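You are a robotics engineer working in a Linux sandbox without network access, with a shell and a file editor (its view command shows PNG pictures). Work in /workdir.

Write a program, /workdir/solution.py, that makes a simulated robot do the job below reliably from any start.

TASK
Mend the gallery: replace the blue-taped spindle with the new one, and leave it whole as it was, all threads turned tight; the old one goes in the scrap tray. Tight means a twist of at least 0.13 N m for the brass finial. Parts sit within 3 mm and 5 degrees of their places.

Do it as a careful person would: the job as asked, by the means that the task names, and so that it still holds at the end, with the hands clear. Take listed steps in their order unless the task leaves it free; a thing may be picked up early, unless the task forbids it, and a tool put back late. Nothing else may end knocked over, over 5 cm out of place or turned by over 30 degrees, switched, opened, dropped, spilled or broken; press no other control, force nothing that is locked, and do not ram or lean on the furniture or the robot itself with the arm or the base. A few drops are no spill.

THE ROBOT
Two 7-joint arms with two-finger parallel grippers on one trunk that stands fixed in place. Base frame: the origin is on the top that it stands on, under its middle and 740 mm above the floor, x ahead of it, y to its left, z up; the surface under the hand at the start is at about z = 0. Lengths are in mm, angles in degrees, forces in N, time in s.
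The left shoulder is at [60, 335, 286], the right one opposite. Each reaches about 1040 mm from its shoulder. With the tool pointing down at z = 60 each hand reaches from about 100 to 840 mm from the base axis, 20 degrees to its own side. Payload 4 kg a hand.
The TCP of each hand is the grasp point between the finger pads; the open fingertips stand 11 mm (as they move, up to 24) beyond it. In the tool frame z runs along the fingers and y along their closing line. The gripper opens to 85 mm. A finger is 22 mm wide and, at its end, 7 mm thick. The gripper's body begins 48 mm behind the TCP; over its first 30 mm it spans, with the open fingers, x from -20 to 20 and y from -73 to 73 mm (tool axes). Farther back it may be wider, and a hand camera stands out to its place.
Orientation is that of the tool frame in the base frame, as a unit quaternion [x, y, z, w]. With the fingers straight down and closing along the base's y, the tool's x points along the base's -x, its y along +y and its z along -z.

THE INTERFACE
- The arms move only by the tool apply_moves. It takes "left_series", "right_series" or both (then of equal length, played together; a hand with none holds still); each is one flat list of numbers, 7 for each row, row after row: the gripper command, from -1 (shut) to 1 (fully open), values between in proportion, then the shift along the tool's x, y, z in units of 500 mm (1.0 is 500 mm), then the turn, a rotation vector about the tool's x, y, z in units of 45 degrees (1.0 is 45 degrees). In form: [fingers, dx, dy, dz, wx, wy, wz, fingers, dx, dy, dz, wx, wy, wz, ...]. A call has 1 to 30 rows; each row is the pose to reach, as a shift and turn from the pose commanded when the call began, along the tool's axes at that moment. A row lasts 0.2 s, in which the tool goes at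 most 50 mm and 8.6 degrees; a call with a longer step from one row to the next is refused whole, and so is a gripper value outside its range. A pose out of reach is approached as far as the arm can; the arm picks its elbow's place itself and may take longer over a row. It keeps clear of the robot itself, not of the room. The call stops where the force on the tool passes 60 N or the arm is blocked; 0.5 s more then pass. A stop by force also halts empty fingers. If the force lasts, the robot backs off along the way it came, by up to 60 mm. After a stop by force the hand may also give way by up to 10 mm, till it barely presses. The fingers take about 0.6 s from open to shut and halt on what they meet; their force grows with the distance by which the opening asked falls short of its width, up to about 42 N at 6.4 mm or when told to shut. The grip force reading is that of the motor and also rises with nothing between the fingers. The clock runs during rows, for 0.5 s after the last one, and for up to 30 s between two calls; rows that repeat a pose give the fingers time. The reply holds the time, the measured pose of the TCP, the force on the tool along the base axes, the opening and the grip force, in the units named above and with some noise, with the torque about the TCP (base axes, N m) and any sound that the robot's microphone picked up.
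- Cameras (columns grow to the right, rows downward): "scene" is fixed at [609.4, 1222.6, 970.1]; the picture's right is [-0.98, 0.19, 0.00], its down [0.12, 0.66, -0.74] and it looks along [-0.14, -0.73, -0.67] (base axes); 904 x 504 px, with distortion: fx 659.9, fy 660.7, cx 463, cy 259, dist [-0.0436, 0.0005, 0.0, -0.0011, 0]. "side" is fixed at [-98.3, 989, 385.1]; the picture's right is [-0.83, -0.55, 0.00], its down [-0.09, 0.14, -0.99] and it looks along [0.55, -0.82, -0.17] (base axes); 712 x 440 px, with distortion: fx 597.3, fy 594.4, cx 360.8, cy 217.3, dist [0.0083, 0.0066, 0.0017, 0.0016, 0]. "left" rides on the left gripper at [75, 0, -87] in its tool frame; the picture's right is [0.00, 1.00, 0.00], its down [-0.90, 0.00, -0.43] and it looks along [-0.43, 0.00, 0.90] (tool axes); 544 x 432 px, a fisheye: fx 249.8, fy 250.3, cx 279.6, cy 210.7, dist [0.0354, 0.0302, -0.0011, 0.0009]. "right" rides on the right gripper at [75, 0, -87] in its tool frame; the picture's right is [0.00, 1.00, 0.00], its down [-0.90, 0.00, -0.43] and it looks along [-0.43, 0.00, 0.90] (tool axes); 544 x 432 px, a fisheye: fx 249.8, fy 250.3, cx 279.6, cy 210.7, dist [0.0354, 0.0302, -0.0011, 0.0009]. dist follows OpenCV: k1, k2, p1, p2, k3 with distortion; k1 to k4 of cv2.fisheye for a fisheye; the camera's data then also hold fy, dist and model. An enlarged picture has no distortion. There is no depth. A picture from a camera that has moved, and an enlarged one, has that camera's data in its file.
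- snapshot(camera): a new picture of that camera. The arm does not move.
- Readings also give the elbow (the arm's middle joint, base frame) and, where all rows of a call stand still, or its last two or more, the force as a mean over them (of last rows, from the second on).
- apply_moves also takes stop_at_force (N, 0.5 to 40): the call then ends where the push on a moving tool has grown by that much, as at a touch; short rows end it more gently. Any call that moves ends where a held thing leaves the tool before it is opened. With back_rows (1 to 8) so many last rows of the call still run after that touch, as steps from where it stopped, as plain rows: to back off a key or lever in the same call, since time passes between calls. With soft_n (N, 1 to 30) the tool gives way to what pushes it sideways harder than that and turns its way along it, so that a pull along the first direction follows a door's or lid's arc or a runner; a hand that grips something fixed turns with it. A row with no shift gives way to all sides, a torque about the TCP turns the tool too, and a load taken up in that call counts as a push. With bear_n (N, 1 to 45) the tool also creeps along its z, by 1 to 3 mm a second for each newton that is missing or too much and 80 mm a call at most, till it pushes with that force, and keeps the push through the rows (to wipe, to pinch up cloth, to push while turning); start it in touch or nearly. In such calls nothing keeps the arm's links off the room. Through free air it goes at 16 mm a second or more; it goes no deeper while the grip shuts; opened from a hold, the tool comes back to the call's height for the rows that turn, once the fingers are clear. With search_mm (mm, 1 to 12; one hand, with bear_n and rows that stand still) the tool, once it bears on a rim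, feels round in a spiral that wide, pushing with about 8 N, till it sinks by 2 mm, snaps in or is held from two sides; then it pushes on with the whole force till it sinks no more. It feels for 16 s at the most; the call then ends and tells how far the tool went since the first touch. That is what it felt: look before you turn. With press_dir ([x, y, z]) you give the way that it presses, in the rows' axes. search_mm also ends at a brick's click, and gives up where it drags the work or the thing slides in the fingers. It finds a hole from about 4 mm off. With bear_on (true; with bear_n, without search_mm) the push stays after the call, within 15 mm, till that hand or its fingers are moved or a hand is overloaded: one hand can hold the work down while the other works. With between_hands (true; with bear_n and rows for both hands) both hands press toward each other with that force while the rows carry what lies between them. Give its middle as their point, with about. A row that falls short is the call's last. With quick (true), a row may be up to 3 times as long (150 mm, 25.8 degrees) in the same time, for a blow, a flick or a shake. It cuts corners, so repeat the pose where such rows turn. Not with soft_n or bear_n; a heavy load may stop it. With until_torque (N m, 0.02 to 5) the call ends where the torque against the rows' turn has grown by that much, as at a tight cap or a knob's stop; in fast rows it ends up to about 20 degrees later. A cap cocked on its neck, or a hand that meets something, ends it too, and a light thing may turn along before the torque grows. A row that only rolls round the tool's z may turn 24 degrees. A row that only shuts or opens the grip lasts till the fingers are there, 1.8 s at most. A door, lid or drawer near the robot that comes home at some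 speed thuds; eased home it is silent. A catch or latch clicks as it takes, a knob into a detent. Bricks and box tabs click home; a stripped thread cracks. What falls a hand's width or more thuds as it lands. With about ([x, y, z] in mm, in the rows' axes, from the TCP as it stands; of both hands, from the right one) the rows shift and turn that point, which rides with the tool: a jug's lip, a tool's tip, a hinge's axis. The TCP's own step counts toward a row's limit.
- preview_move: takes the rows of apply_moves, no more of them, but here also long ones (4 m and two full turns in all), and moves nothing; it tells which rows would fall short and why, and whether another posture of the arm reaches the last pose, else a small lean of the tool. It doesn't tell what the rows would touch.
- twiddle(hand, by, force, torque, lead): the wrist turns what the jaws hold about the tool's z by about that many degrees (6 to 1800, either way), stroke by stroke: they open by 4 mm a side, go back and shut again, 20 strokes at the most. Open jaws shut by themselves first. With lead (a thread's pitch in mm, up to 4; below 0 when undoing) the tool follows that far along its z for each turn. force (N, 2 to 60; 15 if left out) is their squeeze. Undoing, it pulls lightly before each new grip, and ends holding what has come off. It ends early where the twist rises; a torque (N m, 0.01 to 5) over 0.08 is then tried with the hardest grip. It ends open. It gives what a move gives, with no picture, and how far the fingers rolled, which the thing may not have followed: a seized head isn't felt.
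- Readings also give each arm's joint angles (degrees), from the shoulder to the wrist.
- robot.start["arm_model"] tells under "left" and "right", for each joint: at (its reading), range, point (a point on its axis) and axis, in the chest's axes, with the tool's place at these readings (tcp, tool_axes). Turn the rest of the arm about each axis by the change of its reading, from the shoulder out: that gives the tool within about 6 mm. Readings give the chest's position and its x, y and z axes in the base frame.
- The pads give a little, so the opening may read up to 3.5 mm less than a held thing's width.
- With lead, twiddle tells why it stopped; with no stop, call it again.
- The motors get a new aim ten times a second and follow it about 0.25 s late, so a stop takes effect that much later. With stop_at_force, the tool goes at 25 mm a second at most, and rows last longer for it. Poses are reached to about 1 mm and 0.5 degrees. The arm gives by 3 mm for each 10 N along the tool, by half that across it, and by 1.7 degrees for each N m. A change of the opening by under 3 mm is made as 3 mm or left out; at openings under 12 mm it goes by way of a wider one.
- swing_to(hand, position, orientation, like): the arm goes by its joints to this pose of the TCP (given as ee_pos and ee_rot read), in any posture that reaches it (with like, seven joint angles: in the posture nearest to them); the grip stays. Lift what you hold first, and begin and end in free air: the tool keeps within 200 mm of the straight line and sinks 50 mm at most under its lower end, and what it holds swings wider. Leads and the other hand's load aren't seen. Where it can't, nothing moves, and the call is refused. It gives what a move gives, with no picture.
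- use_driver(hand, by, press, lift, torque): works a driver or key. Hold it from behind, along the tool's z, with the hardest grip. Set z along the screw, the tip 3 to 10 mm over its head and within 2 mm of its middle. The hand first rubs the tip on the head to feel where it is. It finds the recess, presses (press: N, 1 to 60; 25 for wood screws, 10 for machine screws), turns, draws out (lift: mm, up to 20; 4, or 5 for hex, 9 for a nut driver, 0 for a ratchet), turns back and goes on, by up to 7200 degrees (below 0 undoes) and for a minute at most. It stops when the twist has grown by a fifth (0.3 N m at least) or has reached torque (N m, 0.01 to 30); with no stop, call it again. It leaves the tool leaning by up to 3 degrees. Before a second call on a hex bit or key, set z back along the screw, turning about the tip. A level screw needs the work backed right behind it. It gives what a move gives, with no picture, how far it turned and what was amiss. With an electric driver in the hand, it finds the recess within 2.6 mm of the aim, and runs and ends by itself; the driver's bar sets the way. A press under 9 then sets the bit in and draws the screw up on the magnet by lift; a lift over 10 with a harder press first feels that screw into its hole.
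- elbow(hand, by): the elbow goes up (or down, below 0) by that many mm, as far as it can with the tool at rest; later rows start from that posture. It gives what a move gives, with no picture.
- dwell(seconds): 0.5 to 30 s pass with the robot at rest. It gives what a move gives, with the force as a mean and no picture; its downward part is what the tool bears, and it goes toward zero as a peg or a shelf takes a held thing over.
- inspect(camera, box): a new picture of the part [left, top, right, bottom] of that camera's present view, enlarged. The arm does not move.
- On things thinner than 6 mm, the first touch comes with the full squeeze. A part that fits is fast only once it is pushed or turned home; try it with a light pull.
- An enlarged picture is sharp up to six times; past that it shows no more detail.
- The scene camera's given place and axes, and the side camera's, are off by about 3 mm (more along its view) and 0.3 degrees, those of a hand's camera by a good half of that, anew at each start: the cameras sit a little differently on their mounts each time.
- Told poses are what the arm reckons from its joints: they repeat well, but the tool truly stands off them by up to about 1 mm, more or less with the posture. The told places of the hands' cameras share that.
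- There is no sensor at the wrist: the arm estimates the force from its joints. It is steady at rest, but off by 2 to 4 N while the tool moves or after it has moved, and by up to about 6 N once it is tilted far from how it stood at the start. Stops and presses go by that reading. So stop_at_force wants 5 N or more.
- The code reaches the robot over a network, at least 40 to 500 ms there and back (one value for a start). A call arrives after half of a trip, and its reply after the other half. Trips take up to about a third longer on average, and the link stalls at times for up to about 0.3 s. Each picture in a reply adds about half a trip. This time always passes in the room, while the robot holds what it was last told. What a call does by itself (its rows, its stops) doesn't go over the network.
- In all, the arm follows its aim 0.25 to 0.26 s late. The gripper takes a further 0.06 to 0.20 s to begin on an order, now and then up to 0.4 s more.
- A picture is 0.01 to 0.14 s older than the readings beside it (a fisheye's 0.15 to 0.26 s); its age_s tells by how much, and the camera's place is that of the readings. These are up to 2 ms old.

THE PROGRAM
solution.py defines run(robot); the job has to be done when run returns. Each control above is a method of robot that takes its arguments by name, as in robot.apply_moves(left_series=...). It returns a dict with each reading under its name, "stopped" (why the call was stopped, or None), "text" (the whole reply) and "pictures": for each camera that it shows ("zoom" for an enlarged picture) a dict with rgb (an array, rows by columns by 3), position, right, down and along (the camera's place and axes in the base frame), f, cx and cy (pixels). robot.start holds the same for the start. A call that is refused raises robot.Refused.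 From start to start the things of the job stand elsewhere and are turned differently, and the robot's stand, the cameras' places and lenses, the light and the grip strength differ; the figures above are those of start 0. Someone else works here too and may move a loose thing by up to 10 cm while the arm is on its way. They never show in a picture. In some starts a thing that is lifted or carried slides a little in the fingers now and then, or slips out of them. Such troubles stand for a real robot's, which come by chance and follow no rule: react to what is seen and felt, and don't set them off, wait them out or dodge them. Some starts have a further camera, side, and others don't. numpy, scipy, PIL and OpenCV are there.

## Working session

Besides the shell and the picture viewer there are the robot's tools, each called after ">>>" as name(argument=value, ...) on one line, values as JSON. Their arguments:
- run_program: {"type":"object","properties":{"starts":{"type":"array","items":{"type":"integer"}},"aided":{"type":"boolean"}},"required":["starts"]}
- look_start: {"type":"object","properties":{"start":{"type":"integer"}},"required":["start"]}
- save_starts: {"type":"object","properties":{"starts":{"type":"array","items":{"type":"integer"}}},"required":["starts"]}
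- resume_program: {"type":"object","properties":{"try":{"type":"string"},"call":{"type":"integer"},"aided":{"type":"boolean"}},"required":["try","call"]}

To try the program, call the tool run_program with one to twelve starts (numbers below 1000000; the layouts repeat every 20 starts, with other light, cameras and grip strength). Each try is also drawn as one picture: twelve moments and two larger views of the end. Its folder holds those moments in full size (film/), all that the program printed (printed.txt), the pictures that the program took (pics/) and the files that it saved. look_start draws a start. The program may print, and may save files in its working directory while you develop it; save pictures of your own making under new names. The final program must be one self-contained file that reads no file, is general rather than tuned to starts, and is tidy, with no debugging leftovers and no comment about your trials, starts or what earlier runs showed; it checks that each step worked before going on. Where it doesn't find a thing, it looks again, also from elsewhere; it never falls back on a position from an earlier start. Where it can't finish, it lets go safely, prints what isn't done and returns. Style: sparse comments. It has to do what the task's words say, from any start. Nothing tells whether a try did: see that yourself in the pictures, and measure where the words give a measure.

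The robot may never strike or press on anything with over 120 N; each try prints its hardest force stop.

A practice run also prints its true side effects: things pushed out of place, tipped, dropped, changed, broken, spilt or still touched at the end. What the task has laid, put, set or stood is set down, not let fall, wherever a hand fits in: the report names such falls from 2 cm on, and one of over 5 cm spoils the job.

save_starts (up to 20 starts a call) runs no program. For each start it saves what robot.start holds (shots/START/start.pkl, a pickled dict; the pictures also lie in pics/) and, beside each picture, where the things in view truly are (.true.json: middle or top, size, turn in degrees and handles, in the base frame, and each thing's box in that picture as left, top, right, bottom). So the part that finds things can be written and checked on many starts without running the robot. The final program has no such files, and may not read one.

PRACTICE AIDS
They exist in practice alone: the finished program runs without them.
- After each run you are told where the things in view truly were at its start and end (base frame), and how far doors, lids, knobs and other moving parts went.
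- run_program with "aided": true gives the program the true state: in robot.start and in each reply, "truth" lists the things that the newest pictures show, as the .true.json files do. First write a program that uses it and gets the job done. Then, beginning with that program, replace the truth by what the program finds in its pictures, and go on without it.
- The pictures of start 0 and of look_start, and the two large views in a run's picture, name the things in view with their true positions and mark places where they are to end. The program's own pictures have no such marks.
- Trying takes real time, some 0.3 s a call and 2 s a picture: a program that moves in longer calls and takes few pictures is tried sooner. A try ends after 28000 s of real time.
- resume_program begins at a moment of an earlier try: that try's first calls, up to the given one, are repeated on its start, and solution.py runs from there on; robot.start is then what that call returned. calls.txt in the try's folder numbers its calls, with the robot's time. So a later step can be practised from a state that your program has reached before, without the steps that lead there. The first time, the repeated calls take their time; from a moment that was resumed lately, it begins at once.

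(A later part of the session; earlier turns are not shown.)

```bash
cd /workdir && cat src/c_vision.py
```

```text
# ---------------------------------------------------------------- vision

class View:
    """A picture of the hand's camera; `mount` corrects the camera's told place and axes."""

    def __init__(self, picture, mount):
        self.lens = picture
        self.rgb = cv2.GaussianBlur(picture['rgb'].astype(np.float32), (0, 0), 0.8)
        axes = np.column_stack([picture[k] for k in ('right', 'down', 'along')])
        self.told = Pose(np.array(picture['position'], float), Rotation.from_matrix(axes).as_matrix())
        self.remount(mount)

    def remount(self, mount):
        self.eye, self.axes = compose(self.told, Pose(mount[:3], spin(mount[3:])))
        return self

    def project(self, points):
        lens = self.lens
        x, y, z = np.moveaxis((points - self.eye) @ self.axes, -1, 0)
        if lens.get('model') == 'fisheye':
            r = np.hypot(x, y) + 1e-9
            angle = np.arctan2(r, z)
            scale = angle * np.polyval([*lens['dist'][::-1], 1], angle ** 2) / r
        else:
            scale = 1 / np.maximum(z, 1e-3)
        return np.stack([lens['cx'] + lens['f'] * x * scale,
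                         lens['cy'] + lens.get('fy', lens['f']) * y * scale], -1)

    def inside(self, pixels, margin=3):
        size = np.array(self.rgb.shape[1::-1])
        return ((pixels > margin) & (pixels < size - 1 - margin)).all(-1)

    def sample(self, pixels, image=None):
        image = self.rgb if image is None else image
        flat = pixels.reshape(-1, 2).astype(np.float32)
        rows = np.resize(flat, (len(flat) // 1024 + 1, 1024, 2))
        values = cv2.remap(image, rows, None, cv2.INTER_LINEAR, borderMode=cv2.BORDER_REPLICATE)
        return values.reshape(-1, *image.shape[2:])[:len(flat)].reshape(*pixels.shape[:-1], *image.shape[2:])

    def find(self, mask, points):
        pixels = self.project(points)
        return self.sample(pixels, mask) * self.inside(pixels)

    def pixel_size(self, point):
        return np.linalg.norm(point - self.eye) / self.lens['f']

    def outline(self, shape, pose):
        """The shape's edge points in its own frame, their pixels and their normals in the picture."""
        local, tangents = shape.outline(pose.R.T @ (self.eye - pose.p))
        points = place(pose, local)
        pixels = self.project(points)
        across = unit((self.project(points + 0.1 * tangents @ pose.R.T) - pixels)[:, ::-1] * [1, -1])
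        seen = np.flatnonzero(self.inside(pixels))
        cell = max(2.0, 0.8 / self.pixel_size(pose.p))
        keep = seen[np.unique(np.round(pixels[seen] / cell), axis=0, return_index=True)[1]]
        return local[keep], pixels[keep], across[keep]

    def contrast(self, pixels, across):
        step = self.sample(pixels + 1.2 * across) - self.sample(pixels - 1.2 * across)
        return np.linalg.norm(step, axis=-1)

    def edges(self, pixels, across, reach):
        """Offset and strength of the plainest edge within `reach` pixels of each point."""
        offsets = np.arange(-math.ceil(2 * reach) - 1, math.ceil(2 * reach) + 2) / 2
        lines = pixels[:, None] + offsets[:, None] * across[:, None]
        side = across[:, None, ::-1] * [1, -1]
        strength = sum(self.contrast(lines + k * side, across[:, None]) for k in (-1.5, 0, 1.5)) / 3
        a, b, c = strength[:, :-2], strength[:, 1:-1], strength[:, 2:]
        peaks = np.where((b >= a) & (b > c), b, 0)
        best = np.argmax(peaks * np.exp(-0.5 * (offsets[1:-1] / reach) ** 2), 1)
        pick = np.arange(len(best)), best
        fine = (a - c)[pick] / np.minimum((a - 2 * b + c)[pick], -1e-6) / 4
        return offsets[1:-1][best] + np.clip(fine, -0.25, 0.25), peaks[pick]


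def sweep(views, shape, pose, reach, ways=(X, Y)):
    """Shift a pose by up to `reach` mm along two ways, to where its outline lies best on edges."""
    step = max(reach / 16, 0.8 * min(view.pixel_size(pose.p) for view in views))
    run = np.arange(-math.ceil(reach / step), math.ceil(reach / step) + 1) * step
    shifts = grid(run, run)[:, :2] @ ways
    score = np.zeros(len(shifts))
    for view in views:
        local, _, across = view.outline(shape, pose)
        if len(local):
            pixels = view.project(place(pose, local) + shifts[:, None])
            wide = across * max(1.0, 0.6 * step / view.pixel_size(pose.p))
            score += np.tanh(view.contrast(pixels, wide) / 40).sum(1)
    return Pose(pose.p + shifts[np.argmax(score)], pose.R)


def fit(views, shape, guess, give, reach, axes=np.eye(3)):
    """Fit a shape to the edges within `reach` mm of a guess.

    `give` says how far it may be off, along and about the axes (mm, degrees). Several views may
    disagree a little. Returns the pose and the share of the outline that lies on an edge.
    """
    give = vec(*give, *[0.5 * (len(views) > 1)] * 2 * len(views))
    free = give > 0
    pose = sweep(views, shape, guess, reach, axes.T[np.argsort(-give[:3], kind='stable')[:2]])
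    state = np.zeros(len(give))
    state[:3] = (pose.p - guess.p) @ axes
    slips = state[6:].reshape(-1, 2)

    def posed(values):
        state[free] = values
        return Pose(guess.p + axes @ state[:3], spin(axes @ state[3:6]) @ guess.R)

    def misfit(values):
        now, parts = posed(values), [values / give[free]]
        for view, slip, local, found, across, weight in matches:
            off = (view.project(place(now, local)) - found) * view.pixel_size(now.p) + slip
            parts.append(weight * np.arcsinh(np.sum(off * across, -1) / 0.12))
        return np.concatenate(parts)

    for width in [3] * (len(views) > 1) + [1.5, 0.75, 0.5, 0.4]:
        matches, hits = [], []
        for view, slip in zip(views, slips):
            local, pixels, across = view.outline(shape, pose)
            if len(local):
                size = view.pixel_size(pose.p)
                pixels = pixels + slip / size
                offset, strength = view.edges(pixels, across, max(2.0, width / size))
                weight = 0.5 * np.clip((strength - 6) / 20, 0, 1)
                matches.append((view, slip, local, pixels + offset[:, None] * across, across, weight))
                hits.append((strength > 10) & (np.abs(offset) < max(0.9, 0.3 / size)))
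        if not matches:
            return pose, 0.0
        pose = posed(least_squares(misfit, state[free].copy(), max_nfev=15).x)
    return pose, float(np.concatenate(hits).mean()) * (np.abs(slips).max() < 2)


def measure(name, views, shape, guesses, give, reach, least, axes=np.eye(3)):
    """The best fit from one of the guesses; later ones have to be plainly better."""
    fits = [fit(views, shape, guess, give, reach, axes) for guess in guesses]
    best = max(share for _, share in fits)
    if best < least:
        raise Trouble(f'the {name} is not where it should be')
    return next(pose for pose, share in fits if share > best - 0.03)


def tints(rgb):
    """Redness (red over green) and yellowness (green over blue), as logarithms."""
    return -np.diff(np.log(rgb + 4), axis=-1)


class Colours:
    """Tells materials apart, by the light's grey and the bench's colour as seen on the spot."""

    def __init__(self, view):
        found = tints(view.rgb)[(view.rgb.min(-1) > 70) & (view.rgb.max(-1) < 250)]
        self.grey, self.bench = np.median(found, 0), None
        for _ in range(4):
            self.grey = np.median(found[np.abs(found - self.grey).max(1) < 0.08], 0)

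    def mask(self, view, name):
        red, yellow = np.moveaxis(tints(view.rgb) - self.grey, -1, 0)
        found = {'brass': (yellow > 0.4) & (yellow > red + 0.15) & (red > -0.1),
                 'spindle': (red > 0.28) & (yellow > 0.14) & (yellow < red + 0.15),
                 'tape': (red + yellow < -0.5) & (yellow < -0.2),
                 'tray': (red > 0.45) & (yellow < 0.1)}[name]
        return (found & (view.rgb.max(-1) > 45)).astype(np.float32)

    def bare(self, view):
        off = np.abs(tints(view.rgb) - tints(self.bench)).max(-1)
        return ((off < 0.11) & (view.rgb.mean(-1) > 0.68 * self.bench.mean())).astype(np.float32)

    def over_bare_bench(self, views, points):
        """Points that some view sees against the bare bench: nothing can be there."""
        return np.any([view.find(self.bare(view), points) > 0.5 for view in views], 0)


class Plan:
    """A map of the bench on which pictures are laid out at a given height."""
    STEP = 2.0

    def __init__(self):
        xs, ys = np.arange(0, 860, self.STEP), np.arange(-160, 640, self.STEP)
        self.points = grid(xs, ys).reshape(len(xs), len(ys), 3)

    def lay(self, view, image, z):
        return view.find(image, self.points + z * UP)

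    def at(self, image, points):
        cells = np.round((points - self.points[0, 0])[..., :2] / self.STEP).astype(int)
        cells = np.clip(cells, 0, np.array(image.shape[:2]) - 1)
        return image[cells[..., 0], cells[..., 1]]

    def disc(self, radius):
        size = 2 * round(radius / self.STEP) + 1
        return cv2.getStructuringElement(cv2.MORPH_ELLIPSE, (size, size))

    def mean(self, image, radius):
        disc = self.disc(radius).astype(np.float32)
        return cv2.filter2D(image, -1, disc / disc.sum())

    def peaks(self, score, least, spacing=20):
        score = cv2.GaussianBlur(score, (0, 0), 1.0)
        tops = (score >= cv2.dilate(score, self.disc(spacing))) & (score > least)
        return list(self.points[tops][np.argsort(-score[tops])])

    def balls(self, mask, least):
        return self.peaks(1.5 * self.mean(mask, 13) - 1.5 * self.mean(mask, 26), least)

    def bars(self, mask, length, width, least):
        """Middles and directions of bars that stand out from what is round them."""
        run = np.arange(-(length // 4) - 8, length // 4 + 9) * self.STEP
        offsets = grid(run, run).reshape(len(run), len(run), 3)
        yaws, scores = np.arange(0, 180, 600 / length), []
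        for yaw in yaws:
            beyond = (np.abs(offsets @ spin(UP * yaw))[..., :2] - (length / 2, width / 2)).max(-1)
            inner, outer = beyond < 0, (beyond > 2) & (beyond < 12)
            scores.append(cv2.filter2D(mask, -1, inner / inner.sum() - outer / outer.sum()))
        best = np.argmax(scores, 0)
        return [(p, yaws[self.at(best, p)]) for p in self.peaks(np.max(scores, 0), least, length / 3)]

    def blobs(self, mask, close):
        mask = cv2.morphologyEx((mask > 0.5).astype(np.uint8), cv2.MORPH_CLOSE, self.disc(close))
        count, labels = cv2.connectedComponents(mask)
        return sorted((self.points[labels == k] for k in range(1, count)), key=len, reverse=True)


PLAN = Plan()
LEVEL = (4, 4, 0, 0, 0, 0)


def frame_between(near, far):
    return upright(at_height((near + far) / 2, 0), azimuth(far - near))


def gallery_in(view, colours):
    balls = []
    for spot in PLAN.balls(PLAN.lay(view, colours.mask(view, 'brass'), RAIL_TOP + BALL[2]), 0.3)[:6]:
        pose, share = fit([view], FINIAL, upright(at_height(spot, RAIL_TOP)), LEVEL, 8)
        balls.append((pose.p, share))
    pairs = [(s + t, a, b) for a, s in balls for b, t in balls
             if a[0] < b[0] and abs(apart(a, b) - 2 * POST_X) < 8 and min(s, t) > 0.45]
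    return frame_between(*max(pairs, key=lambda pair: pair[0])[1:]) if pairs else None


def tray_in(view, colours):
    for points in PLAN.blobs(PLAN.lay(view, colours.mask(view, 'tray'), 35), 4)[:2]:
        centre, size, angle = cv2.minAreaRect(points[:, :2].astype(np.float32))
        if 158 < max(size) < 190 and 90 < min(size) < 120:
            return upright(vec(*centre, 0), angle + 90 * (size[0] < size[1]))
    return None


def standing_spindles(views, colours, foot):
    """Places where a slim upright thing of the spindles' wood shows in all the views."""
    scores = []
    for view in views:
        wood = colours.mask(view, 'spindle')
        column = np.mean([PLAN.lay(view, wood, foot + z) for z in range(12, 100, 12)], 0)
        scores.append(1.5 * PLAN.mean(column, 4) - 1.2 * PLAN.mean(column, 20))
    return PLAN.peaks(np.mean(scores, 0).astype(np.float32), 0.3)


def clearance_in(views, colours):
    """For each place on the plan, the distance to the nearest spot not seen as bare bench."""
    bare = cv2.medianBlur(colours.over_bare_bench(views, PLAN.points).astype(np.uint8), 5)
    return cv2.distanceTransform(bare, cv2.DIST_L2, 5) * PLAN.STEP


def cover_in(views, colours, z):
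    """For each place on the plan, the share of the views in which something covers the bench."""
    return np.mean([PLAN.lay(view, 1 - colours.bare(view), z) for view in views], 0)


# ---------------------------------------------------------------- loose parts

def lying(middle, along, yaw, height, rise=0.0):
    """A turned part on its side, its top toward `yaw`, with the point `along` its axis over `middle`."""
    R = spin(UP * yaw) @ spin(Y * (90 - rise))
    return Pose(at_height(middle - along * R[:, 2], height), R)


def pose_at_rest(views, shape, guesses):
    """A loose part rests flat, unless it plainly fits better propped on something. Returns it as `fit` does."""
    flat = max((fit(views, shape, guess, (5, 5, 0, 0, 0, 10), 10) for guess in guesses), key=lambda found: found[1])
    propped = fit(views, shape, flat[0], (5, 5, 5, 8, 8, 5), 4)
    return propped if propped[1] > flat[1] + 0.12 else flat


def pinch(point, above, yaw, lean, tips=25.0):
    """The grip on a point that is so far `above` its support, with the fingertips just clear of that."""
    R = down(yaw, lean)
    height = -tips * R[2, 2] + 11 * abs(R[2, 0])
    return Pose(point + R[:, 2] * (height - above) / R[2, 2], R)


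def around_ball(ball, yaw, lean, depth=7.0):
    R = down(yaw, lean)
    return Pose(ball - depth * R[:, 2], R)


class Part:
    """A part's slant is the angle from the tool's axis to its own, toward the camera."""
    span = 0.0

    def __init__(self, name):
        self.name = name
        self.left_at = self.spot = None

    def is_itself(self, views, colours, pose):
        return True

    def gripped(self, pose, tool):
        """Its pose once the fingers have shut on it."""
        return pose

    def may_rest(self, slant):
        return True


class Finial(Part):
    shape = held_shape = FINIAL
    widths, gap, size, sight = (26, 40), 38.0, 36.0, (20 * UP, 30)

    def __init__(self, name, post):
        super().__init__(name)
        self.post, self.seated = post, None

    def sightings(self, views, colours):
        brass = np.mean([PLAN.lay(view, colours.mask(view, 'brass'), 18) for view in views], 0)
        return [(p, [upright(p)] + [lying(p, 20, yaw, 11, 5.2) for yaw in range(0, 360, 30)])
                for p in PLAN.balls(brass, 0.22)]

    def grips(self, pose):
        ball, axis = place(pose, BALL), pose.R[:, 2]
        if axis[2] > 0.7:
            return [around_ball(ball, yaw, lean) for lean in (FINIAL_LEAN, 20, 35)
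                    for yaw in (-90, 0, -45, 45, 90, -135, 135)]
        return [pinch(ball - 6 * axis * (abs(turn) == 90), 13.4, azimuth(axis) + turn, lean)
                for turn in (0, 180, 40, -40, 90, -90, 140, -140) for lean in (15, 0, -20, 37)]

    def gripped(self, pose, tool):
        """The pads turn a lying finial square to themselves."""
        R = spin(UP * nearest_turn(heading(tool.R) - azimuth(pose.R[:, 2]), 0, 90)) @ pose.R
        return Pose(place(pose, BALL) - R @ BALL, R)

    def resting(self, slant):
        """The hand's heading and lean that stand it up, or else lay it down."""
        return -90, -slant if -45 < slant < 25 else 0


class Rail(Part):
    shape, held_shape = RAIL, RAIL_FRONT
    widths, gap, size, span, sight = (30,), 46.0, 150.0, 120.0, (vec(POST_X - 20, 0, 14), 36)

    def sightings(self, views, colours):
        return [(p, [upright(p, nearest_turn(yaw, 0, 180))])
                for p, yaw in PLAN.bars(cover_in(views, colours, 7), 270, 32, 0.4)]

    def grips(self, pose):
        grips = [pinch(vec(8, 0, 7), 7, 0, lean, 23) for lean in (0, 12, 24)]
        return [compose(pose, grip) for grip in grips]

    def resting(self, slant):
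        return 0, -slant


class Spindle(Part):
    shape = held_shape = SPINDLE
    widths, gap, size, span, sight = (15,), 28.0, 70.0, 50.0, (53 * UP, 36)

    def __init__(self, name, taped):
        super().__init__(name)
        self.taped = taped

    def sightings(self, views, colours):
        return [(p, [lying(p, 53, yaw, 7.8)]) for p, yaw in PLAN.bars(cover_in(views, colours, 8), 104, 14, 0.35)]

    def is_itself(self, views, colours, pose):
        axis = place(pose, np.outer(range(20, 87, 2), UP))
        return self.taped == (max(view.find(colours.mask(view, 'tape'), axis).sum() for view in views) > 2)

    def grips(self, pose):
        return [pinch(place(pose, (53 + way * shift) * UP), 7.8, azimuth(-way * pose.R[:, 2]), lean)
                for lean in (-25, 0, 20, 37) for shift in (0, 35) for way in (1, -1)]

    def gripped(self, pose, tool):
        """Its two ends are alike; the one toward the camera counts as its foot."""
        return compose(pose, Pose(SPINDLE.length * UP, spin(180 * X))) if pose.R[:, 2] @ tool.R[:, 0] > 0 else pose

    def resting(self, slant):
        return 0, max(-90 - slant, -55)

    def may_rest(self, slant):
        return slant < -75
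```

```bash
cd /workdir && cat src/d_arm.py
```

```text
# ---------------------------------------------------------------- arm

class Arm:
    """One arm; `load` is the part that it holds and `hold` that part's pose in the tool frame."""

    def __init__(self, robot, side):
        self.robot, self.side, self.reply = robot, side, robot.start
        self.aim, self.gap = self.pose, self.width
        self.load = self.hold = None
        self.shoulder = np.add(robot.start['chest position'], robot.start['arm_model'][side]['point'][1])

    def reading(self, name):
        return np.array(self.reply[f'{self.side}_{name}'], float)

    @property
    def pose(self):
        return Pose(self.reading('ee_pos'), Rotation.from_quat(self.reading('ee_rot')).as_matrix())

    @property
    def width(self):
        return float(self.reading('width'))

    @property
    def load_pose(self):
        return compose(self.pose, self.hold)

    @property
    def slant(self):
        return math.degrees(math.atan2(self.hold.R[0, 2], -self.hold.R[2, 2]))

    def wrist(self, pose):
        return pose.p - 309.5 * pose.R[:, 2] - self.shoulder

    def has_room(self, pose):
        """Whether the elbow can fold far enough for this pose of the tool."""
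        return np.linalg.norm(self.wrist(pose)) > 247

    def yaw_of(self, pose):
        """The tool's heading, counted so that the wrist never rolls through its stop."""
        return nearest_turn(heading(pose.R), azimuth(self.wrist(pose)))

    def hang(self, R):
        """How far the hand and its load reach below the TCP in that attitude."""
        points = [hand_points(self.gap)] + ([place(self.hold, self.load.shape.hull)] if self.load else [])
        return -(np.vstack(points) @ R[2]).min()

    def tool_for(self, goal, R=None):
        """The pose of the tool that puts the load at `goal`; a turned part may face any way."""
        if not isinstance(self.load.shape, Lathe):
            return compose(goal, inverse(self.hold))
        R = self.aim.R if R is None else R
        R = Rotation.align_vectors([goal.R[:, 2]], [R @ self.hold.R[:, 2]])[0].as_matrix() @ R
        return Pose(goal.p - R @ self.hold.p, R)

    def rows(self, steps):
        rows = []
        for gap, pose in steps:
            shift, turn = compose(inverse(self.aim), pose)
            rows += [min(gap / 42.5 - 1, 1), *(shift / 500), *(rotvec(turn) / 45)]
        return {f'{self.side}_series': list(map(float, rows))}

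    def play(self, steps, **options):
        """Run (gap, pose) rows. True if a touch that was asked for ended them."""
        for k in range(0, len(steps), 30):
            batch, start = steps[k:k + 30], self.aim
            self.reply = self.robot.apply_moves(**self.rows(batch), **options)
            self.gap, self.aim = batch[-1]
            stopped, short = self.reply['stopped'] or '', 'out of reach' in self.reply['text']
            if "row's line" in stopped:
                way = unit(self.aim.p - start.p)
                self.aim = Pose(start.p + way * (way @ (self.pose.p - start.p)), self.aim.R)
            elif stopped or short:
                self.aim = self.pose
            if self.load and (self.width < 4 or 'left the' in stopped):
                raise Trouble(f'the {self.unload().name} slipped out of the fingers')
            if short or stopped and 'stop_at_force' not in options:
                raise Trouble(stopped or 'a pose is out of reach')
            if stopped:
                return True
        return False

    def path(self, targets, gap, step):
        steps, a = [], self.aim
        for target in targets:
            b = target if isinstance(target, Pose) else Pose(target, a.R)
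            ends = [vec(*end.p, yaw, *rotvec(down(yaw).T @ end.R)) for end in (a, b) for yaw in [self.yaw_of(end)]]
            shift, roll, lean = map(np.linalg.norm, np.split(ends[1] - ends[0], (3, 4)))
            count = max(1, math.ceil(shift / step), math.ceil((roll + lean) / 8.4))
            steps += [(gap, Pose(row[:3], down(row[3]) @ spin(row[4:]))) for row in np.linspace(*ends, count + 1)[1:]]
            a = b
        return steps

    def reaches(self, *targets):
        steps = self.path(targets, self.gap, 40)
        steps = steps[::-math.ceil(len(steps) / 30)][::-1]
        return 'would fall short: row' not in self.robot.preview_move(**self.rows(steps))['text']

    def go(self, *targets, gap=None, step=40, **options):
        """Move through poses or points."""
        steps = self.path(targets, self.gap if gap is None else gap, step)
        return self.play(steps + steps[-1:] * (not options), **options)

    def way_to(self, pose):
        """A way that passes over the gallery."""
        z = max(GALLERY_CLEAR + max(self.hang(pose.R), self.hang(self.aim.R)), pose.p[2])
        way = [at_height(self.aim.p, z)] if self.aim.p[2] < z - 1 else []
        return way + [Pose(at_height(pose.p, z), pose.R)] + [pose] * bool(z > pose.p[2])

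    def travel(self, pose, gap=None):
        self.go(*self.way_to(pose), gap=gap)

    def swing(self, pose, **options):
        if self.aim.p[2] < 300:
            self.go(at_height(self.aim.p, 350))
        self.reply = self.robot.swing_to(hand=self.side, position=pose.p.tolist(),
                                         orientation=Rotation.from_matrix(pose.R).as_quat().tolist(), **options)
        self.aim = self.pose

    def straighten(self):
        """A twisted arm runs into its joints' limits; bring its elbow back up and its hand down."""
        if abs(self.reading('joint angles')[2]) > 40 or self.aim.R[2, 2] > -0.7:
            self.swing(Pose(self.shoulder + (330, 0, 70), down(0)), like=[0, 5, 0, 90, 0, 85, 0])

    def settle(self, pose, marks=np.zeros((1, 3)), slack=0.45):
        """Go to a pose. The joints stick, so come at it anew until the tool's `marks` are over their places."""
        self.go(pose)
        for k in range(9):
            now = self.pose
            if apart(place(now, marks), place(pose, marks)).max() < slack + 0.03 * k:
                break
            self.aim = Pose(pose.p + 0.4 * (now.p - pose.p), spin(0.4 * rotvec(now.R @ pose.R.T)) @ pose.R)
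            away = Pose(pose.p + 1.8 * vec(math.cos(2.4 * k), math.sin(2.4 * k), 1), spin(UP * (-1) ** k) @ pose.R)
            self.play([(self.gap, there) for there in (away, away, pose, pose)])

    def feel(self, shift, force=6):
        """Move slowly until something is touched."""
        return self.go(self.aim.p + shift, step=4, stop_at_force=force)

    def grip(self, gap):
        self.play([(gap, self.aim)])

    def unload(self):
        self.load.left_at = place(self.load_pose, self.load.shape.hull).mean(0)
        part, self.load = self.load, None
        return part

    def let_go(self):
        self.grip(max(self.unload().gap, self.width + 12))
        self.go(self.aim.p - 45 * self.aim.R[:, 2], step=15)

    def roll_rows(self, start, by, gap):
        count = math.ceil(abs(by) / 23.5)
        return [(gap, Pose(start.p, start.R @ spin(UP * by * k / count))) for k in range(1, count + 1)]

    def stroke(self, start, by, gap, free_gap, shift):
        """Open, roll back to `start`, grip, shift and roll by that many degrees (clockwise from above)."""
        back = self.yaw_of(self.aim) - self.yaw_of(start)
        rows = [(free_gap, self.aim)] + self.roll_rows(self.aim, back, free_gap)
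        moved = Pose(start.p + shift, start.R)
        rows += [(free_gap, start), (gap, start), (gap, moved)] + self.roll_rows(moved, by, gap)
        self.play(rows)
```

```bash
cd /workdir && cat src/e_job.py
```

```text
# ---------------------------------------------------------------- the job

SEARCH = [0 * X, 0 * X] + [r * vec(math.cos(a), math.sin(a), 0) for r, count in ((1.2, 6), (2.4, 8))
                           for a in np.arange(count) * 2 * np.pi / count]


class Job:
    def __init__(self, robot):
        self.robot, self.arm, self.other = robot, Arm(robot, 'left'), Arm(robot, 'right')
        self.mount = np.zeros(6)
        self.lens = View(robot.start['pictures']['left'], self.mount)
        self.camera = compose(inverse(self.arm.pose), self.lens.told)
        self.finials = [Finial('far finial', POST_X), Finial('near finial', -POST_X)]
        self.rail, self.old, self.new = Rail('rail'), Spindle('old spindle', True), Spindle('new spindle', False)
        self.colours = self.gallery = self.slot = self.setback = None
        self.blocked = []

    # ---- looking

    def look(self):
        return View(self.robot.snapshot(camera='left')['pictures']['left'], self.mount)

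    def zoom(self, point, radius):
        self.lens.told = compose(self.arm.pose, self.camera)
        middle = self.lens.remount(self.mount).project(point)
        half = np.clip(radius / self.lens.pixel_size(point), 45, 200)
        middle = np.clip(middle, half, np.array(self.lens.rgb.shape[1::-1]) - half)
        reply = self.robot.inspect(camera='left', box=[int(v) for v in (*(middle - half), *(middle + half))])
        return View(reply['pictures']['zoom'], self.mount)

    def stand(self, p, yaw):
        self.arm.travel(Pose(p, down(yaw)), None if self.arm.load else 85)

    def look_from(self, p, yaw):
        self.stand(p, yaw)
        return self.look()

    def outward(self, point):
        return azimuth(point - self.arm.shoulder)

    def free_roll(self, point):
        """How far the hand may roll either way from facing outward; less where the shoulder is in the way."""
        return np.interp(apart(point, self.arm.shoulder), (140, 260), (55, 135))

    def from_both_sides(self, point, z, radius=None):
        """Two opposite views from above a point, enlarged if a radius is given."""
        views, outward = [], self.outward(point)
        above = point + max(128 - apart(point, self.arm.shoulder), 0) * spin(UP * outward)[:, 0]
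        first = math.copysign(min(self.free_roll(point), 80), self.arm.yaw_of(self.arm.aim) - outward)
        for roll in (first, -first):
            self.stand(at_height(above, z), outward + roll)
            views.append(self.zoom(point, radius) if radius else self.look())
        return views

    def on_gallery(self, x, y=0.0, z=0.0):
        return compose(self.gallery, upright((x, y, z)))

    @property
    def yaw(self):
        return azimuth(self.gallery.R[:, 0])

    def beside_gallery(self, points):
        x, y, _ = np.moveaxis(place(inverse(self.gallery), points), -1, 0)
        return np.hypot(np.maximum(np.abs(x) - 150, 0), np.maximum(np.abs(y) - 32, 0))

    def find_gallery(self):
        for x, y, z, yaw in ((380, 350, 350, 90), (400, 280, 380, 0), (380, 420, 400, 90), (380, 220, 400, 90)):
            view = self.look_from(vec(x, y, z), yaw)
            self.colours = Colours(view)
            gallery = gallery_in(view, self.colours)
            if gallery:
                return gallery
        raise Trouble('the gallery was not found')

    def find_taped_slot(self):
        for side in (-1, 1):
            view = self.look_from(self.on_gallery(20, 110 * side, 240).p, self.yaw + 90 * side)
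            tape = self.colours.mask(view, 'tape')
            blue = [view.find(tape, place(self.gallery, grid([x], [0], range(50, 104, 2)))).sum() for x in SLOTS]
            if max(blue) > 2 and max(blue) > 3 * sorted(blue)[-2]:
                return SLOTS[int(np.argmax(blue))]
        raise Trouble('no blue tape was seen')

    def calibrate(self, wide):
        """Find the camera's true mount, and the finials, from the wide views and close ones all round."""
        ends = [self.on_gallery(x, z=RAIL_TOP).p for x in (-POST_X, POST_X)]
        sights = [(view, k) for view in wide for k in (0, 1)]
        for roll in (135, 45, -45, -135):
            self.stand(ends[1] + 80 * UP, self.outward(ends[1]) + roll)
            sights.append((self.zoom(ends[1] + BALL, 24), 1))

        def misfit(values):
            spots = [vec(*values[6:8], RAIL_TOP), vec(*values[8:], RAIL_TOP)]
            parts = [values[:3] / 3, values[3:6] / 0.4, [(apart(*spots) - 2 * POST_X) / 0.3]]
            for view, k, pixel in marks:
                off = view.remount(values[:6]).project(spots[k] + BALL) - pixel
                parts.append(np.arcsinh(off * view.pixel_size(spots[k]) / 0.25))
            return np.concatenate(parts)

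        for reach in (8, 2):
            marks = []
            for view, k in sights:
                pose, share = fit([view.remount(self.mount)], FINIAL, upright(ends[k]), LEVEL, reach)
                if share > 0.45:
                    marks.append((view, k, view.project(pose.p + BALL)))
            if len(marks) < 6:
                raise Trouble('the finials could not be measured')
            values = least_squares(misfit, [*self.mount, *ends[0][:2], *ends[1][:2]]).x
            self.mount, ends = values[:6], [vec(*values[6:8], RAIL_TOP), vec(*values[8:], RAIL_TOP)]
        self.gallery = frame_between(*ends)

    def survey(self):
        self.gallery = self.find_gallery()
        self.slot = self.find_taped_slot()
        wide = [self.look_from(self.on_gallery(20, y, 290).p, self.yaw + yaw)
                for y, yaw in ((-70, -90), (0, 0), (70, 90))]
        self.calibrate(wide)
        bench = place(self.gallery, grid(range(-80, 81, 10), range(-200, -79, 10)))
        self.colours.bench = np.median(wide[0].sample(wide[0].project(bench)), 0)
        self.rail.spot = self.choose_spot(self.rail, [view.remount(self.mount) for view in wide], (0, -160))

    def spare_in(self, views):
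        for spot in standing_spindles(views, self.colours, BLOCK_FOOT):
            if self.beside_gallery(spot) > 10:
                pose, share = fit(views, SPINDLE, upright(at_height(spot, BLOCK_FOOT)), LEVEL, 8)
                if share > 0.4:
                    return pose
        return None

    def find_spare(self):
        for x, y, yaw in ((170, -20, 90), (140, -60, 0), (170, 40, -90), (60, -140, 90), (260, -20, 90)):
            spare = self.spare_in([self.look_from(self.on_gallery(x, y, 320).p, self.yaw + yaw)])
            if spare:
                return spare
        raise Trouble('the new spindle was not found')

    def find_tray(self):
        for x, y, yaw in ((215, -30, 90), (260, 60, 0), (280, -100, 90), (120, 0, 90)):
            tray = tray_in(self.look_from(self.on_gallery(x, y, 330).p, self.yaw + yaw), self.colours)
            if tray:
                return tray
        raise Trouble('the scrap tray was not found')

    def search_bench(self, part):
        """Look for a part where it was left, then all round the gallery. Returns its pose and the views, or None."""
        twins = [other.left_at for other in self.finials
                 if part in self.finials and other is not part and other.left_at is not None]
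        for station in (part.left_at, *place(self.gallery, vec((0, -110, 0), (0, 60, 0), (200, -40, 0), (0, -300, 0)))):
            self.arm.straighten()
            views = self.from_both_sides(station, 260)
            sightings = [(spot, guesses) for spot, guesses in part.sightings(views, self.colours)
                         if self.beside_gallery(spot) > 0 and apart(spot, station) < 270
                         and all(apart(spot, twin) > 20 for twin in twins)]
            for spot, guesses in sorted(sightings[:3], key=lambda sighting: apart(sighting[0], part.left_at)):
                with suppress(Trouble):
                    close = self.from_both_sides(at_height(spot, 14), 215, part.size)
                    pose, share = pose_at_rest(close, part.shape, guesses)
                    if share > 0.55 and part.is_itself(close, self.colours, pose):
                        part.left_at = spot
                        return pose, views + [self.look()]
        return None

    def footprint(self, part):
        return np.outer(np.arange(-part.span, part.span + 1, 10), self.gallery.R[:, 0])

    def choose_spot(self, part, views, wish):
        """Bare bench for a part, on the robot's side of the gallery and with room for the hand."""
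        spots = place(self.gallery, grid(range(-100, 111, 5), range(-230, -89, 5)))
        feet = spots[:, None] + self.footprint(part)
        good = PLAN.at(clearance_in(views, self.colours), feet).min(1) > 30
        good &= [self.arm.has_room(Pose(spot + 23 * UP, down(0))) for spot in spots]
        spare = self.spare_in(views)
        if spare:
            good &= (apart(feet, spare.p).min(1) > 62) & (apart(spots, spare.p) > 88)
        for other in (self.rail, *self.finials):
            if other is not part and other.spot is not None:
                good &= apart(feet[:, :, None], other.spot + self.footprint(other)).min((1, 2)) > 54
        return min(spots[good], key=lambda spot: apart(spot, self.on_gallery(*wish).p), default=None)

    def reserve_spot(self, part, wish):
        views = []
        for x, y in ((-20, -90), (-20, -240), (60, -165)):
            views.append(self.look_from(self.on_gallery(x, y, 260).p, self.yaw))
            part.spot = self.choose_spot(part, views, wish)
            if part.spot is not None:
                return
        raise Trouble(f'there is no free place on the bench for the {part.name}')

    # ---- handling

    def reach_in(self, part, tool, way=-UP, gap=None):
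        """Line up with a grip and move in along `way`, feeling for anything in it."""
        self.arm.go(Pose(tool.p + way * (way @ (self.arm.aim.p - tool.p)), tool.R), gap=gap or part.gap)
        if self.arm.feel(tool.p - self.arm.aim.p, 10):
            self.blocked.append(tool)
            raise Trouble(f'something is in the way to the {part.name}')
        self.arm.settle(tool, slack=0.7)

    def view_held(self, part, pose):
        point, radius = part.sight
        return self.zoom(place(pose, point), radius)

    def take(self, part, pose, look=True):
        """Shut the fingers on a part and, while it still rests, see just where it is in them."""
        self.arm.grip(0)
        if not any(-4 < self.arm.width - width < 2 for width in part.widths):
            raise Trouble(f'the {part.name} is not between the fingers')
        if look:
            pose = measure(part.name, [self.view_held(part, pose)], part.held_shape, [pose], (2, 2, 0, 0, 0, 0.5), 3, 0.4)
        self.arm.load, self.arm.hold = part, compose(inverse(self.arm.pose), pose)

    def draw_out(self, by):
        start = self.arm.aim
        if self.arm.feel(by * UP, 15):
            name = self.arm.load.name
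            self.arm.go(start, step=4)
            self.arm.let_go()
            raise Trouble(f'the {name} does not come free')

    def collides(self, points, spare):
        x, y, z = np.abs(place(inverse(self.gallery), points)).T
        hits = (x < 150) & (y < np.where(z < BASE_TOP + 5, 32, 18)) & (z < GALLERY_CLEAR - 10)
        if spare:
            hits |= (apart(points, spare.p) < 26) & (z < BLOCK_FOOT + SPINDLE.length + 8)
        return hits.any()

    def pick_up(self, part, pose, views):
        """Take a part off the bench with the handiest grip that has room."""
        spare = self.new.left_at is None and self.spare_in(views)
        choices = []
        for rank, tool in enumerate(part.grips(pose)):
            across = np.abs((place(pose, part.shape.hull) - tool.p) @ tool.R[:, 1]).max()
            gap = 2 * across + part.gap - part.widths[0]
            hand = place(tool, hand_points(gap))
            if self.arm.has_room(tool) and not self.collides(np.vstack([hand, place(tool, WRIST)]), spare):
                hidden = np.sum(~self.colours.over_bare_bench(views, hand))
                failed = sum(apart(old.p, tool.p) < 5 and np.abs(old.R - tool.R).max() < 0.1 for old in self.blocked)
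                choices.append((rank + 2 * max(hidden - 6, 0) + 40 * failed, rank, tool, gap))
        for _, _, tool, gap in sorted(choices):
            if self.arm.reaches(Pose(at_height(tool.p, self.arm.aim.p[2]), tool.R), tool):
                self.reach_in(part, tool, gap=gap)
                self.take(part, part.gripped(pose, tool))
                part.spot = None
                return
        raise Trouble(f'the {part.name} lies out of reach')

    def check_load(self):
        """Whether the load has slid or tipped in the fingers; if so, its new pose in them is kept."""
        part, held, tool = self.arm.load, self.arm.load_pose, self.arm.pose
        view = self.view_held(part, held)
        guesses = [compose(tool, compose(Pose(0 * X, spin(tip * Y)), self.arm.hold)) for tip in (0, -4, 4, -10, 10)]
        pose = measure(part.name, [view], part.held_shape, guesses, (4, 0.5, 4, 0.1, 4, 0.3), 7, 0.4, tool.R)
        local, tangents = part.held_shape.outline(place(inverse(held), view.eye))
        across = unit(np.cross(place(held, local) - view.eye, tangents @ held.R.T))
        moved = np.abs(np.sum((place(pose, local) - place(held, local)) * across, -1))
        if np.percentile(moved, 90) < 0.5:
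            return False
        self.arm.hold = compose(inverse(tool), pose)
        return True

    def gauge_load(self, point):
        """A picture tells little of the load's distance; touch a point of known height with its foot."""
        hover = self.arm.aim
        self.arm.go(self.arm.tool_for(upright(point + 7 * UP)))
        if self.arm.feel(-14 * UP):
            held = self.arm.load_pose
            ray = held.p - compose(self.arm.pose, self.camera).p
            held = Pose(held.p + ray * (point[2] - held.p[2]) / ray[2], held.R)
            self.arm.hold = compose(inverse(self.arm.pose), held)
        self.arm.go(at_height(self.arm.aim.p, hover.p[2]), hover)

    def hover(self, spot, R):
        """Bring the load's middle over a spot, its underside 45 mm above it."""
        middle = R @ place(self.arm.hold, self.arm.load.shape.hull).mean(0)
        self.arm.travel(Pose(at_height(spot - middle, spot[2] + 45 + self.arm.hang(R)), R))

    def set_down(self, level):
        touched = self.arm.feel((level - 8 + self.arm.hang(self.arm.aim.R) - self.arm.aim.p[2]) * UP)
        if not touched or self.arm.pose.p[2] - self.arm.hang(self.arm.aim.R) > level + 10:
            raise Trouble(f'the {self.arm.load.name} does not come to rest')
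        self.arm.let_go()

    def park(self, part):
        if part.spot is None:
            self.reserve_spot(part, (0, -160) if part is self.rail else (30, -190))
        spot, part.spot = part.spot, None
        turn, lean = part.resting(self.arm.slant)
        self.hover(spot, down(self.yaw + turn, lean))
        with suppress(Trouble):
            self.check_load()
        self.arm.go(Pose(self.arm.aim.p, down(self.yaw + turn, part.resting(self.arm.slant)[1])))
< truncated lines 294-315 >
... BALL + 3 * UP, RAIL_TOP + 82, 26)
        guesses = [upright(foot + z * UP) for z in (0, 3, 6)]
        foot = measure(finial.name, views, FINIAL, guesses, (3, 3, 3, 0, 0, 0), 5, 0.5).p
        if finial.seated is None:
            finial.seated = foot[2]
        return foot, (foot[2] - finial.seated) / PITCH * 360

    def measure_stud(self, finial):
        post = self.on_gallery(finial.post, z=POST_TOP)
        return measure('stud', [self.zoom(post.p + 18 * UP, 16)], STUD_END, [post], (2, 2, 0, 0, 0, 0), 4, 0.5).p

    def see_stud_bare(self, finial):
        above = self.on_gallery(finial.post, z=RAIL_TOP + 80).p
        self.stand(above, self.outward(above))
        self.measure_stud(finial)

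    def turning_grip(self, foot, roll):
        """Close to the shoulder the grip is higher up the ball and leans outward."""
        yaw, away = self.outward(foot) + roll, spin(UP * self.outward(foot)) @ Y
        tool = around_ball(foot + BALL, yaw, 0, 14)
        for lean in np.arange(0, 8, 0.25):
            if self.arm.has_room(tool):
                break
            R = spin(away * lean) @ down(yaw)
            tool = Pose(foot + BALL - 19 * R[:, 2], R)
        return tool

    def turn_finial(self, finial, foot, by):
        """Turn a finial stroke by stroke, following its thread; clockwise above zero."""
        half = math.copysign(self.free_roll(foot), by)
        count = math.ceil(by / (2 * half))
        self.reach_in(finial, self.turning_grip(foot, half))
        for k in range(count):
            z = np.clip(foot[2] - PITCH * by * k / count / 360, RAIL_TOP, RAIL_TOP + THREAD_TURNS * PITCH)
            push = 0.3 if by < 0 else -0.7 if k else -1.5
            self.arm.stroke(self.turning_grip(at_height(foot, z), half), by / count, 20 if k else 0, finial.gap, push * UP)

    def leave_finial(self, finial):
        self.arm.grip(finial.gap)
        self.arm.go(self.arm.aim.p + 40 * UP, step=15)

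    def unscrew(self, finial):
        for _ in range(4):
            foot, undone = self.measure_on_post(finial)
            rest = THREAD_TURNS * 360 - undone
            self.turn_finial(finial, foot, -rest if rest > 500 else -max(rest, 0) - 300)
            self.leave_finial(finial)
            if rest <= 500:
                return
        raise Trouble(f'the {finial.name} does not come loose')

    def lift_finial(self, finial):
        if finial.left_at is not None:
            self.unscrew(finial)
        self.reserve_spot(finial, (0.3 * finial.post, -98))
        foot = at_height(self.measure_on_post(finial)[0], RAIL_TOP + THREAD_TURNS * PITCH)
        self.reach_in(finial, around_ball(foot + BALL, self.outward(foot) - 15, FINIAL_LEAN))
        self.take(finial, upright(foot))
        self.arm.go(around_ball(foot + BALL + UP, self.outward(foot) + 15, FINIAL_LEAN))
        self.draw_out(12)

    def raise_over(self, foot):
        """Bring the held finial upright to a point; one that was picked up lying comes in from the side."""
        slant = self.arm.slant
        yaws = [self.outward(foot)] * (slant < 5) + [self.yaw + turn for turn in (-90, -60, 90, 60)]
        stud_shows = abs(self.arm.hold.R[1, 2]) < 0.2 and (-40 < slant < 5 or 63 < slant < 95)
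        for yaw in yaws if stud_shows else ():
            tool = self.arm.tool_for(upright(foot), down(yaw, -slant))
            way = self.arm.way_to(Pose(tool.p, down(yaw, FINIAL_LEAN))) + [tool]
            if self.arm.has_room(tool) and self.arm.reaches(*way):
                self.arm.go(*way)
                return
        raise Trouble(f'the {self.arm.load.name} is held askew')

    def place_finial(self, finial):
        """Once on its thread, a finial would lift the gallery with it, so its height has to be right."""
        foot = self.on_gallery(finial.post, z=RAIL_TOP + THREAD_TURNS * PITCH).p

        def locate():
            if self.check_load() or self.arm.slant > 5:
                self.gauge_load(self.on_gallery(0.75 * finial.post, z=RAIL_TOP).p)
            return at_height(self.measure_stud(finial), foot[2])

        self.raise_over(foot + 40 * UP)
        self.seat(locate, STUD_TOP - foot[2], 1.7)
        finial.spot = None

    def tighten(self, finial, foot):
        """Short strokes with the hardest grip, whose pads slip before the thread can strip."""
        start = self.turning_grip(at_height(foot, RAIL_TOP), 20)
        self.arm.stroke(start, 40, finial.gap, finial.gap, 0 * UP)
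        idle, tight = self.arm.reading('moment')[2], 0
        for _ in range(7):
            self.arm.stroke(start, 40, 0, finial.gap, 0 * UP)
            tight += self.arm.reading('moment')[2] - idle > 0.18
            if tight == 2:
                return True
        return False

    def screw_down(self, finial):
        foot, undone = self.measure_on_post(finial)
        for _ in range(4):
            self.turn_finial(finial, foot, THREAD_TURNS * 360 if undone > 1850 else max(undone, 20))
            felt = self.tighten(finial, foot)
            self.leave_finial(finial)
            foot, undone = self.measure_on_post(finial)
            if felt and undone < 280:
                return
        raise Trouble(f'the {finial.name} does not come tight')

    # ---- rail

    def measure_posts(self, _=None):
        """The far post, seen from straight above, sets the gallery's place; the near one its direction."""
        self.stand(self.on_gallery(8, z=225).p, self.yaw)
        near, far = [measure('post', [self.zoom(top.p + 10 * UP, 24)], POST, [top], (3, 3, 0, 0, 0, 0), 5, 0.45).p
                     for top in (self.on_gallery(x, z=POST_TOP) for x in (-POST_X, POST_X))]
        self.gallery = frame_between(far - 2 * POST_X * unit(far - near), far)

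    def measure_on_posts(self, rail):
        home = self.on_gallery(0, z=POST_TOP)
        views = self.from_both_sides(home.p + 14 * UP, 260, rail.size)
        guesses = [self.on_gallery(0, z=POST_TOP + z) for z in (0, 8, 23)]
        return measure('rail', views, RAIL, guesses, (2, 2, 1.9, 0, 1, 0.5), 4, 0.4)

    def see_rail_home(self, rail):
        if place(self.measure_on_posts(rail), np.outer((-POST_X, POST_X), X))[:, 2].max() > POST_TOP + 3:
            raise Trouble('the rail stands proud')

    def lift_rail(self, rail):
        self.reserve_spot(rail, (0, -160))
        pose = self.measure_on_posts(rail)
        self.reach_in(rail, compose(upright(pose.p, azimuth(pose.R[:, 0])), Pose(vec(8, 0, 23), down(0))))
        self.take(rail, pose, look=False)
        self.draw_out(32)

    def hole_shift(self, rail):
        """How far along the held rail its far hole shows from where it should; tipping shifts it."""
        held = self.arm.load_pose
        pose = measure('rail', [self.view_held(rail, held)], RAIL_HOLE, [held], (3, 1, 0, 0, 0, 0), 5, 0.4, held.R)
        return (pose.p - held.p) @ held.R[:, 0]

    def fit_rail(self, rail):
        """A rail that lands on a stud tips in the fingers, and would jam if pushed on."""
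        self.arm.travel(self.arm.tool_for(self.on_gallery(0, -90, STUD_TOP + 25)))
        self.check_load()
        self.arm.go(self.arm.tool_for(self.on_gallery(0, 0, STUD_TOP + 25)))
        holes = place(self.arm.hold, np.outer((-POST_X, POST_X), X))
        self.arm.settle(self.arm.tool_for(self.on_gallery(0, 0, STUD_TOP + 4)), holes)
        before = self.hole_shift(rail)
        if abs(before) < 1.2 and not self.arm.feel(-10 * UP) and abs(self.hole_shift(rail) - before) < 0.9:
            self.arm.feel(-22 * UP, 8)
        if self.arm.load_pose.p[2] > POST_TOP + 3:
            self.arm.go(at_height(self.arm.aim.p, STUD_TOP + 45), step=5)
            raise Trouble('the rail does not go onto its studs')
        self.arm.let_go()
        rail.spot = None

    # ---- spindles

    def pull_old(self, spindle):
        pose, R = self.on_gallery(self.slot, z=SPINDLE_FOOT), down(self.yaw + 90, 55)
        self.arm.travel(Pose(pose.p + 92 * UP - 69 * R[:, 2], R), spindle.gap)
        views = [self.zoom(pose.p + 60 * UP, 60)]
        if not spindle.is_itself(views, self.colours, pose):
            raise Trouble('the old spindle was not found')
        pose = measure(spindle.name, views, SPINDLE, [pose], (1, 0.3, 0, 0, 0, 0), 2, 0.25)
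        self.reach_in(spindle, Pose(pose.p + 92 * UP - 14 * R[:, 2], R), R[:, 2])
        self.take(spindle, pose, look=False)
        self.draw_out(20)

    def scrap(self, spindle):
        tray = self.find_tray()
        yaw = nearest_turn(azimuth(tray.R[:, 0]), -90, 180)
        self.hover(tray.p + 4 * UP, down(yaw, spindle.resting(self.arm.slant)[1]))
        floor = place(tray, grid(range(-72, 73, 4), (-36, -32, -28, 28, 32, 36)))
        if self.colours.over_bare_bench([self.look()], floor).mean() > 0.08:
            raise Trouble('the scrap tray has moved')
        self.set_down(4)

    def see_scrapped(self, _):
        tray = self.find_tray()
        view = self.zoom(at_height(tray.p, 15), 100)
        floor = place(tray, grid(range(-60, 61, 2), range(-44, 45, 2), [15]))
        if view.find(self.colours.mask(view, 'tape'), floor).sum() < 15:
            raise Trouble('the old spindle is not in the tray')

    def pull_spare(self, spindle):
        guess, R = self.find_spare(), down(self.yaw + 90)
        self.arm.travel(Pose(guess.p + 150 * UP, R), spindle.gap + 10)
        pose = measure(spindle.name, [self.zoom(guess.p + 65 * UP, 36)], SPINDLE, [guess], (4, 4, 0, 1, 1, 0), 6, 0.5)
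        self.reach_in(spindle, Pose(place(pose, 99 * UP), R))
        self.take(spindle, pose)
        self.draw_out(20)

    def measure_socket(self):
        mouth = self.on_gallery(self.slot, z=BASE_TOP)
        return measure('socket', [self.zoom(mouth.p, 16)], SOCKET, [mouth], (2, 2, 0, 0, 0, 0), 3, 0.5).p

    def see_socket_free(self):
        self.stand(self.on_gallery(self.slot, z=175).p, self.yaw + 90)
        self.measure_socket()

    def fit_spare(self, spindle):
        def locate():
            self.check_load()
            return self.measure_socket() - TENON * UP

        if spindle.may_rest(self.arm.slant):
            raise Trouble('the new spindle is held askew')
        above = self.on_gallery(self.slot, z=BASE_TOP + 45)
        self.arm.travel(self.arm.tool_for(above, down(self.yaw + 90, -self.arm.slant)))
        self.seat(locate, TENON, 3.5)

    def see_fitted(self, spindle):
        home = self.on_gallery(self.slot, z=SPINDLE_FOOT)
        self.stand(home.p + 150 * UP, self.yaw + 90)
        measure(spindle.name, [self.zoom(home.p + 63 * UP, 36)], SPINDLE, [home], (1, 1, 0.5, 2, 2, 0), 3, 0.45)

    # ---- the whole

    def make_room(self):
        aside = Pose(vec(340, -300, 400), down(135))
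        try:
            self.other.go(at_height(self.other.aim.p, 400), aside)
        except Trouble:
            self.other.swing(aside)

    def back_off(self):
        if not self.arm.load:
            self.arm.grip(max(self.arm.gap, self.arm.width + 12))
        self.arm.go(at_height(self.arm.aim.p, max(self.arm.aim.p[2], GALLERY_CLEAR + self.arm.hang(self.arm.aim.R))),
                    step=20)

    def attempt(self, step, *args):
        """Whether a step works; if not, the hand is drawn clear."""
        troubles = (Trouble, ValueError, self.robot.Refused)
        with suppress(*troubles):
            if self.arm.load is not self.rail:
                self.arm.straighten()
        try:
            step(*args)
            return True
        except troubles as trouble:
            self.setback = trouble
        with suppress(*troubles):
            self.back_off()
        return False

    def persist(self, step, *args):
        return any(self.attempt(step, *args) for _ in range(4))

    def bring(self, part, take_from_home, deliver):
        if not self.arm.load:
            found = part.left_at is not None and self.search_bench(part)
            if found:
                self.pick_up(part, *found)
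            elif take_from_home:
                take_from_home(part)
            else:
                raise Trouble(f'the {part.name} was not found')
        deliver(part)

    def move(self, part, take_from_home, deliver, check, prepare=None, tries=8):
        """Bring a part until the check passes; after a setback it is put down and taken anew."""
        for k in range(tries):
            if k > 1 and part.left_at is None:
                part.left_at = self.gallery.p
            if prepare and not self.arm.load:
                self.attempt(prepare)
            self.attempt(self.bring, part, take_from_home, deliver)
            if self.arm.load and part.may_rest(self.arm.slant):
                self.attempt(self.park, part)
            if not self.arm.load and self.attempt(check, part):
                return True
        return False

    def scrap_old(self, tries=8):
        return self.move(self.old, self.pull_old, self.scrap, self.see_scrapped, tries=tries)

    def take_out_old(self):
        """If the old spindle has fallen where the hand cannot get at it yet, the mending goes first."""
        return self.scrap_old(3) or not self.arm.load and self.attempt(self.see_socket_free) or self.scrap_old()

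    def leave_old_scrapped(self):
        return self.attempt(self.see_scrapped, self.old) or self.scrap_old()

    def steps(self):
        yield 'move the other arm aside', self.persist, self.make_room
        yield 'find the gallery', self.persist, self.survey
        for finial in self.finials:
            yield f'unscrew the {finial.name}', self.persist, self.unscrew, finial
            yield f'take off the {finial.name}', self.move, finial, self.lift_finial, self.park, self.see_stud_bare
        yield 'take off the rail', self.move, self.rail, self.lift_rail, self.park, self.measure_posts
        yield 'take out the old spindle', self.take_out_old
        yield 'fit the new spindle', self.move, self.new, self.pull_spare, self.fit_spare, self.see_fitted
        yield 'put the rail back', self.move, self.rail, self.lift_rail, self.fit_rail, self.see_rail_home, self.measure_posts
        for finial in self.finials:
            yield f'put on the {finial.name}', self.move, finial, None, self.place_finial, self.measure_on_post
            yield f'tighten the {finial.name}', self.persist, self.screw_down, finial
        yield 'leave the old spindle in the tray', self.leave_old_scrapped

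    def put_down_here(self):
        self.arm.feel(-self.arm.aim.p[2] * UP)
        self.arm.let_go()

    def withdraw(self):
        if self.arm.load:
            self.attempt(self.park, self.arm.load)
        if self.arm.load:
            self.attempt(self.put_down_here)
        self.attempt(self.stand, vec(380, 350, 330), 0)


def run(robot):
    job = Job(robot)
    steps = list(job.steps())
    while steps and steps[0][1](*steps[0][2:]):
        steps.pop(0)
    if steps:
        print(f'Stopped: {job.setback}. Not done:', ', '.join(step[0] for step in steps))
    job.withdraw()
```

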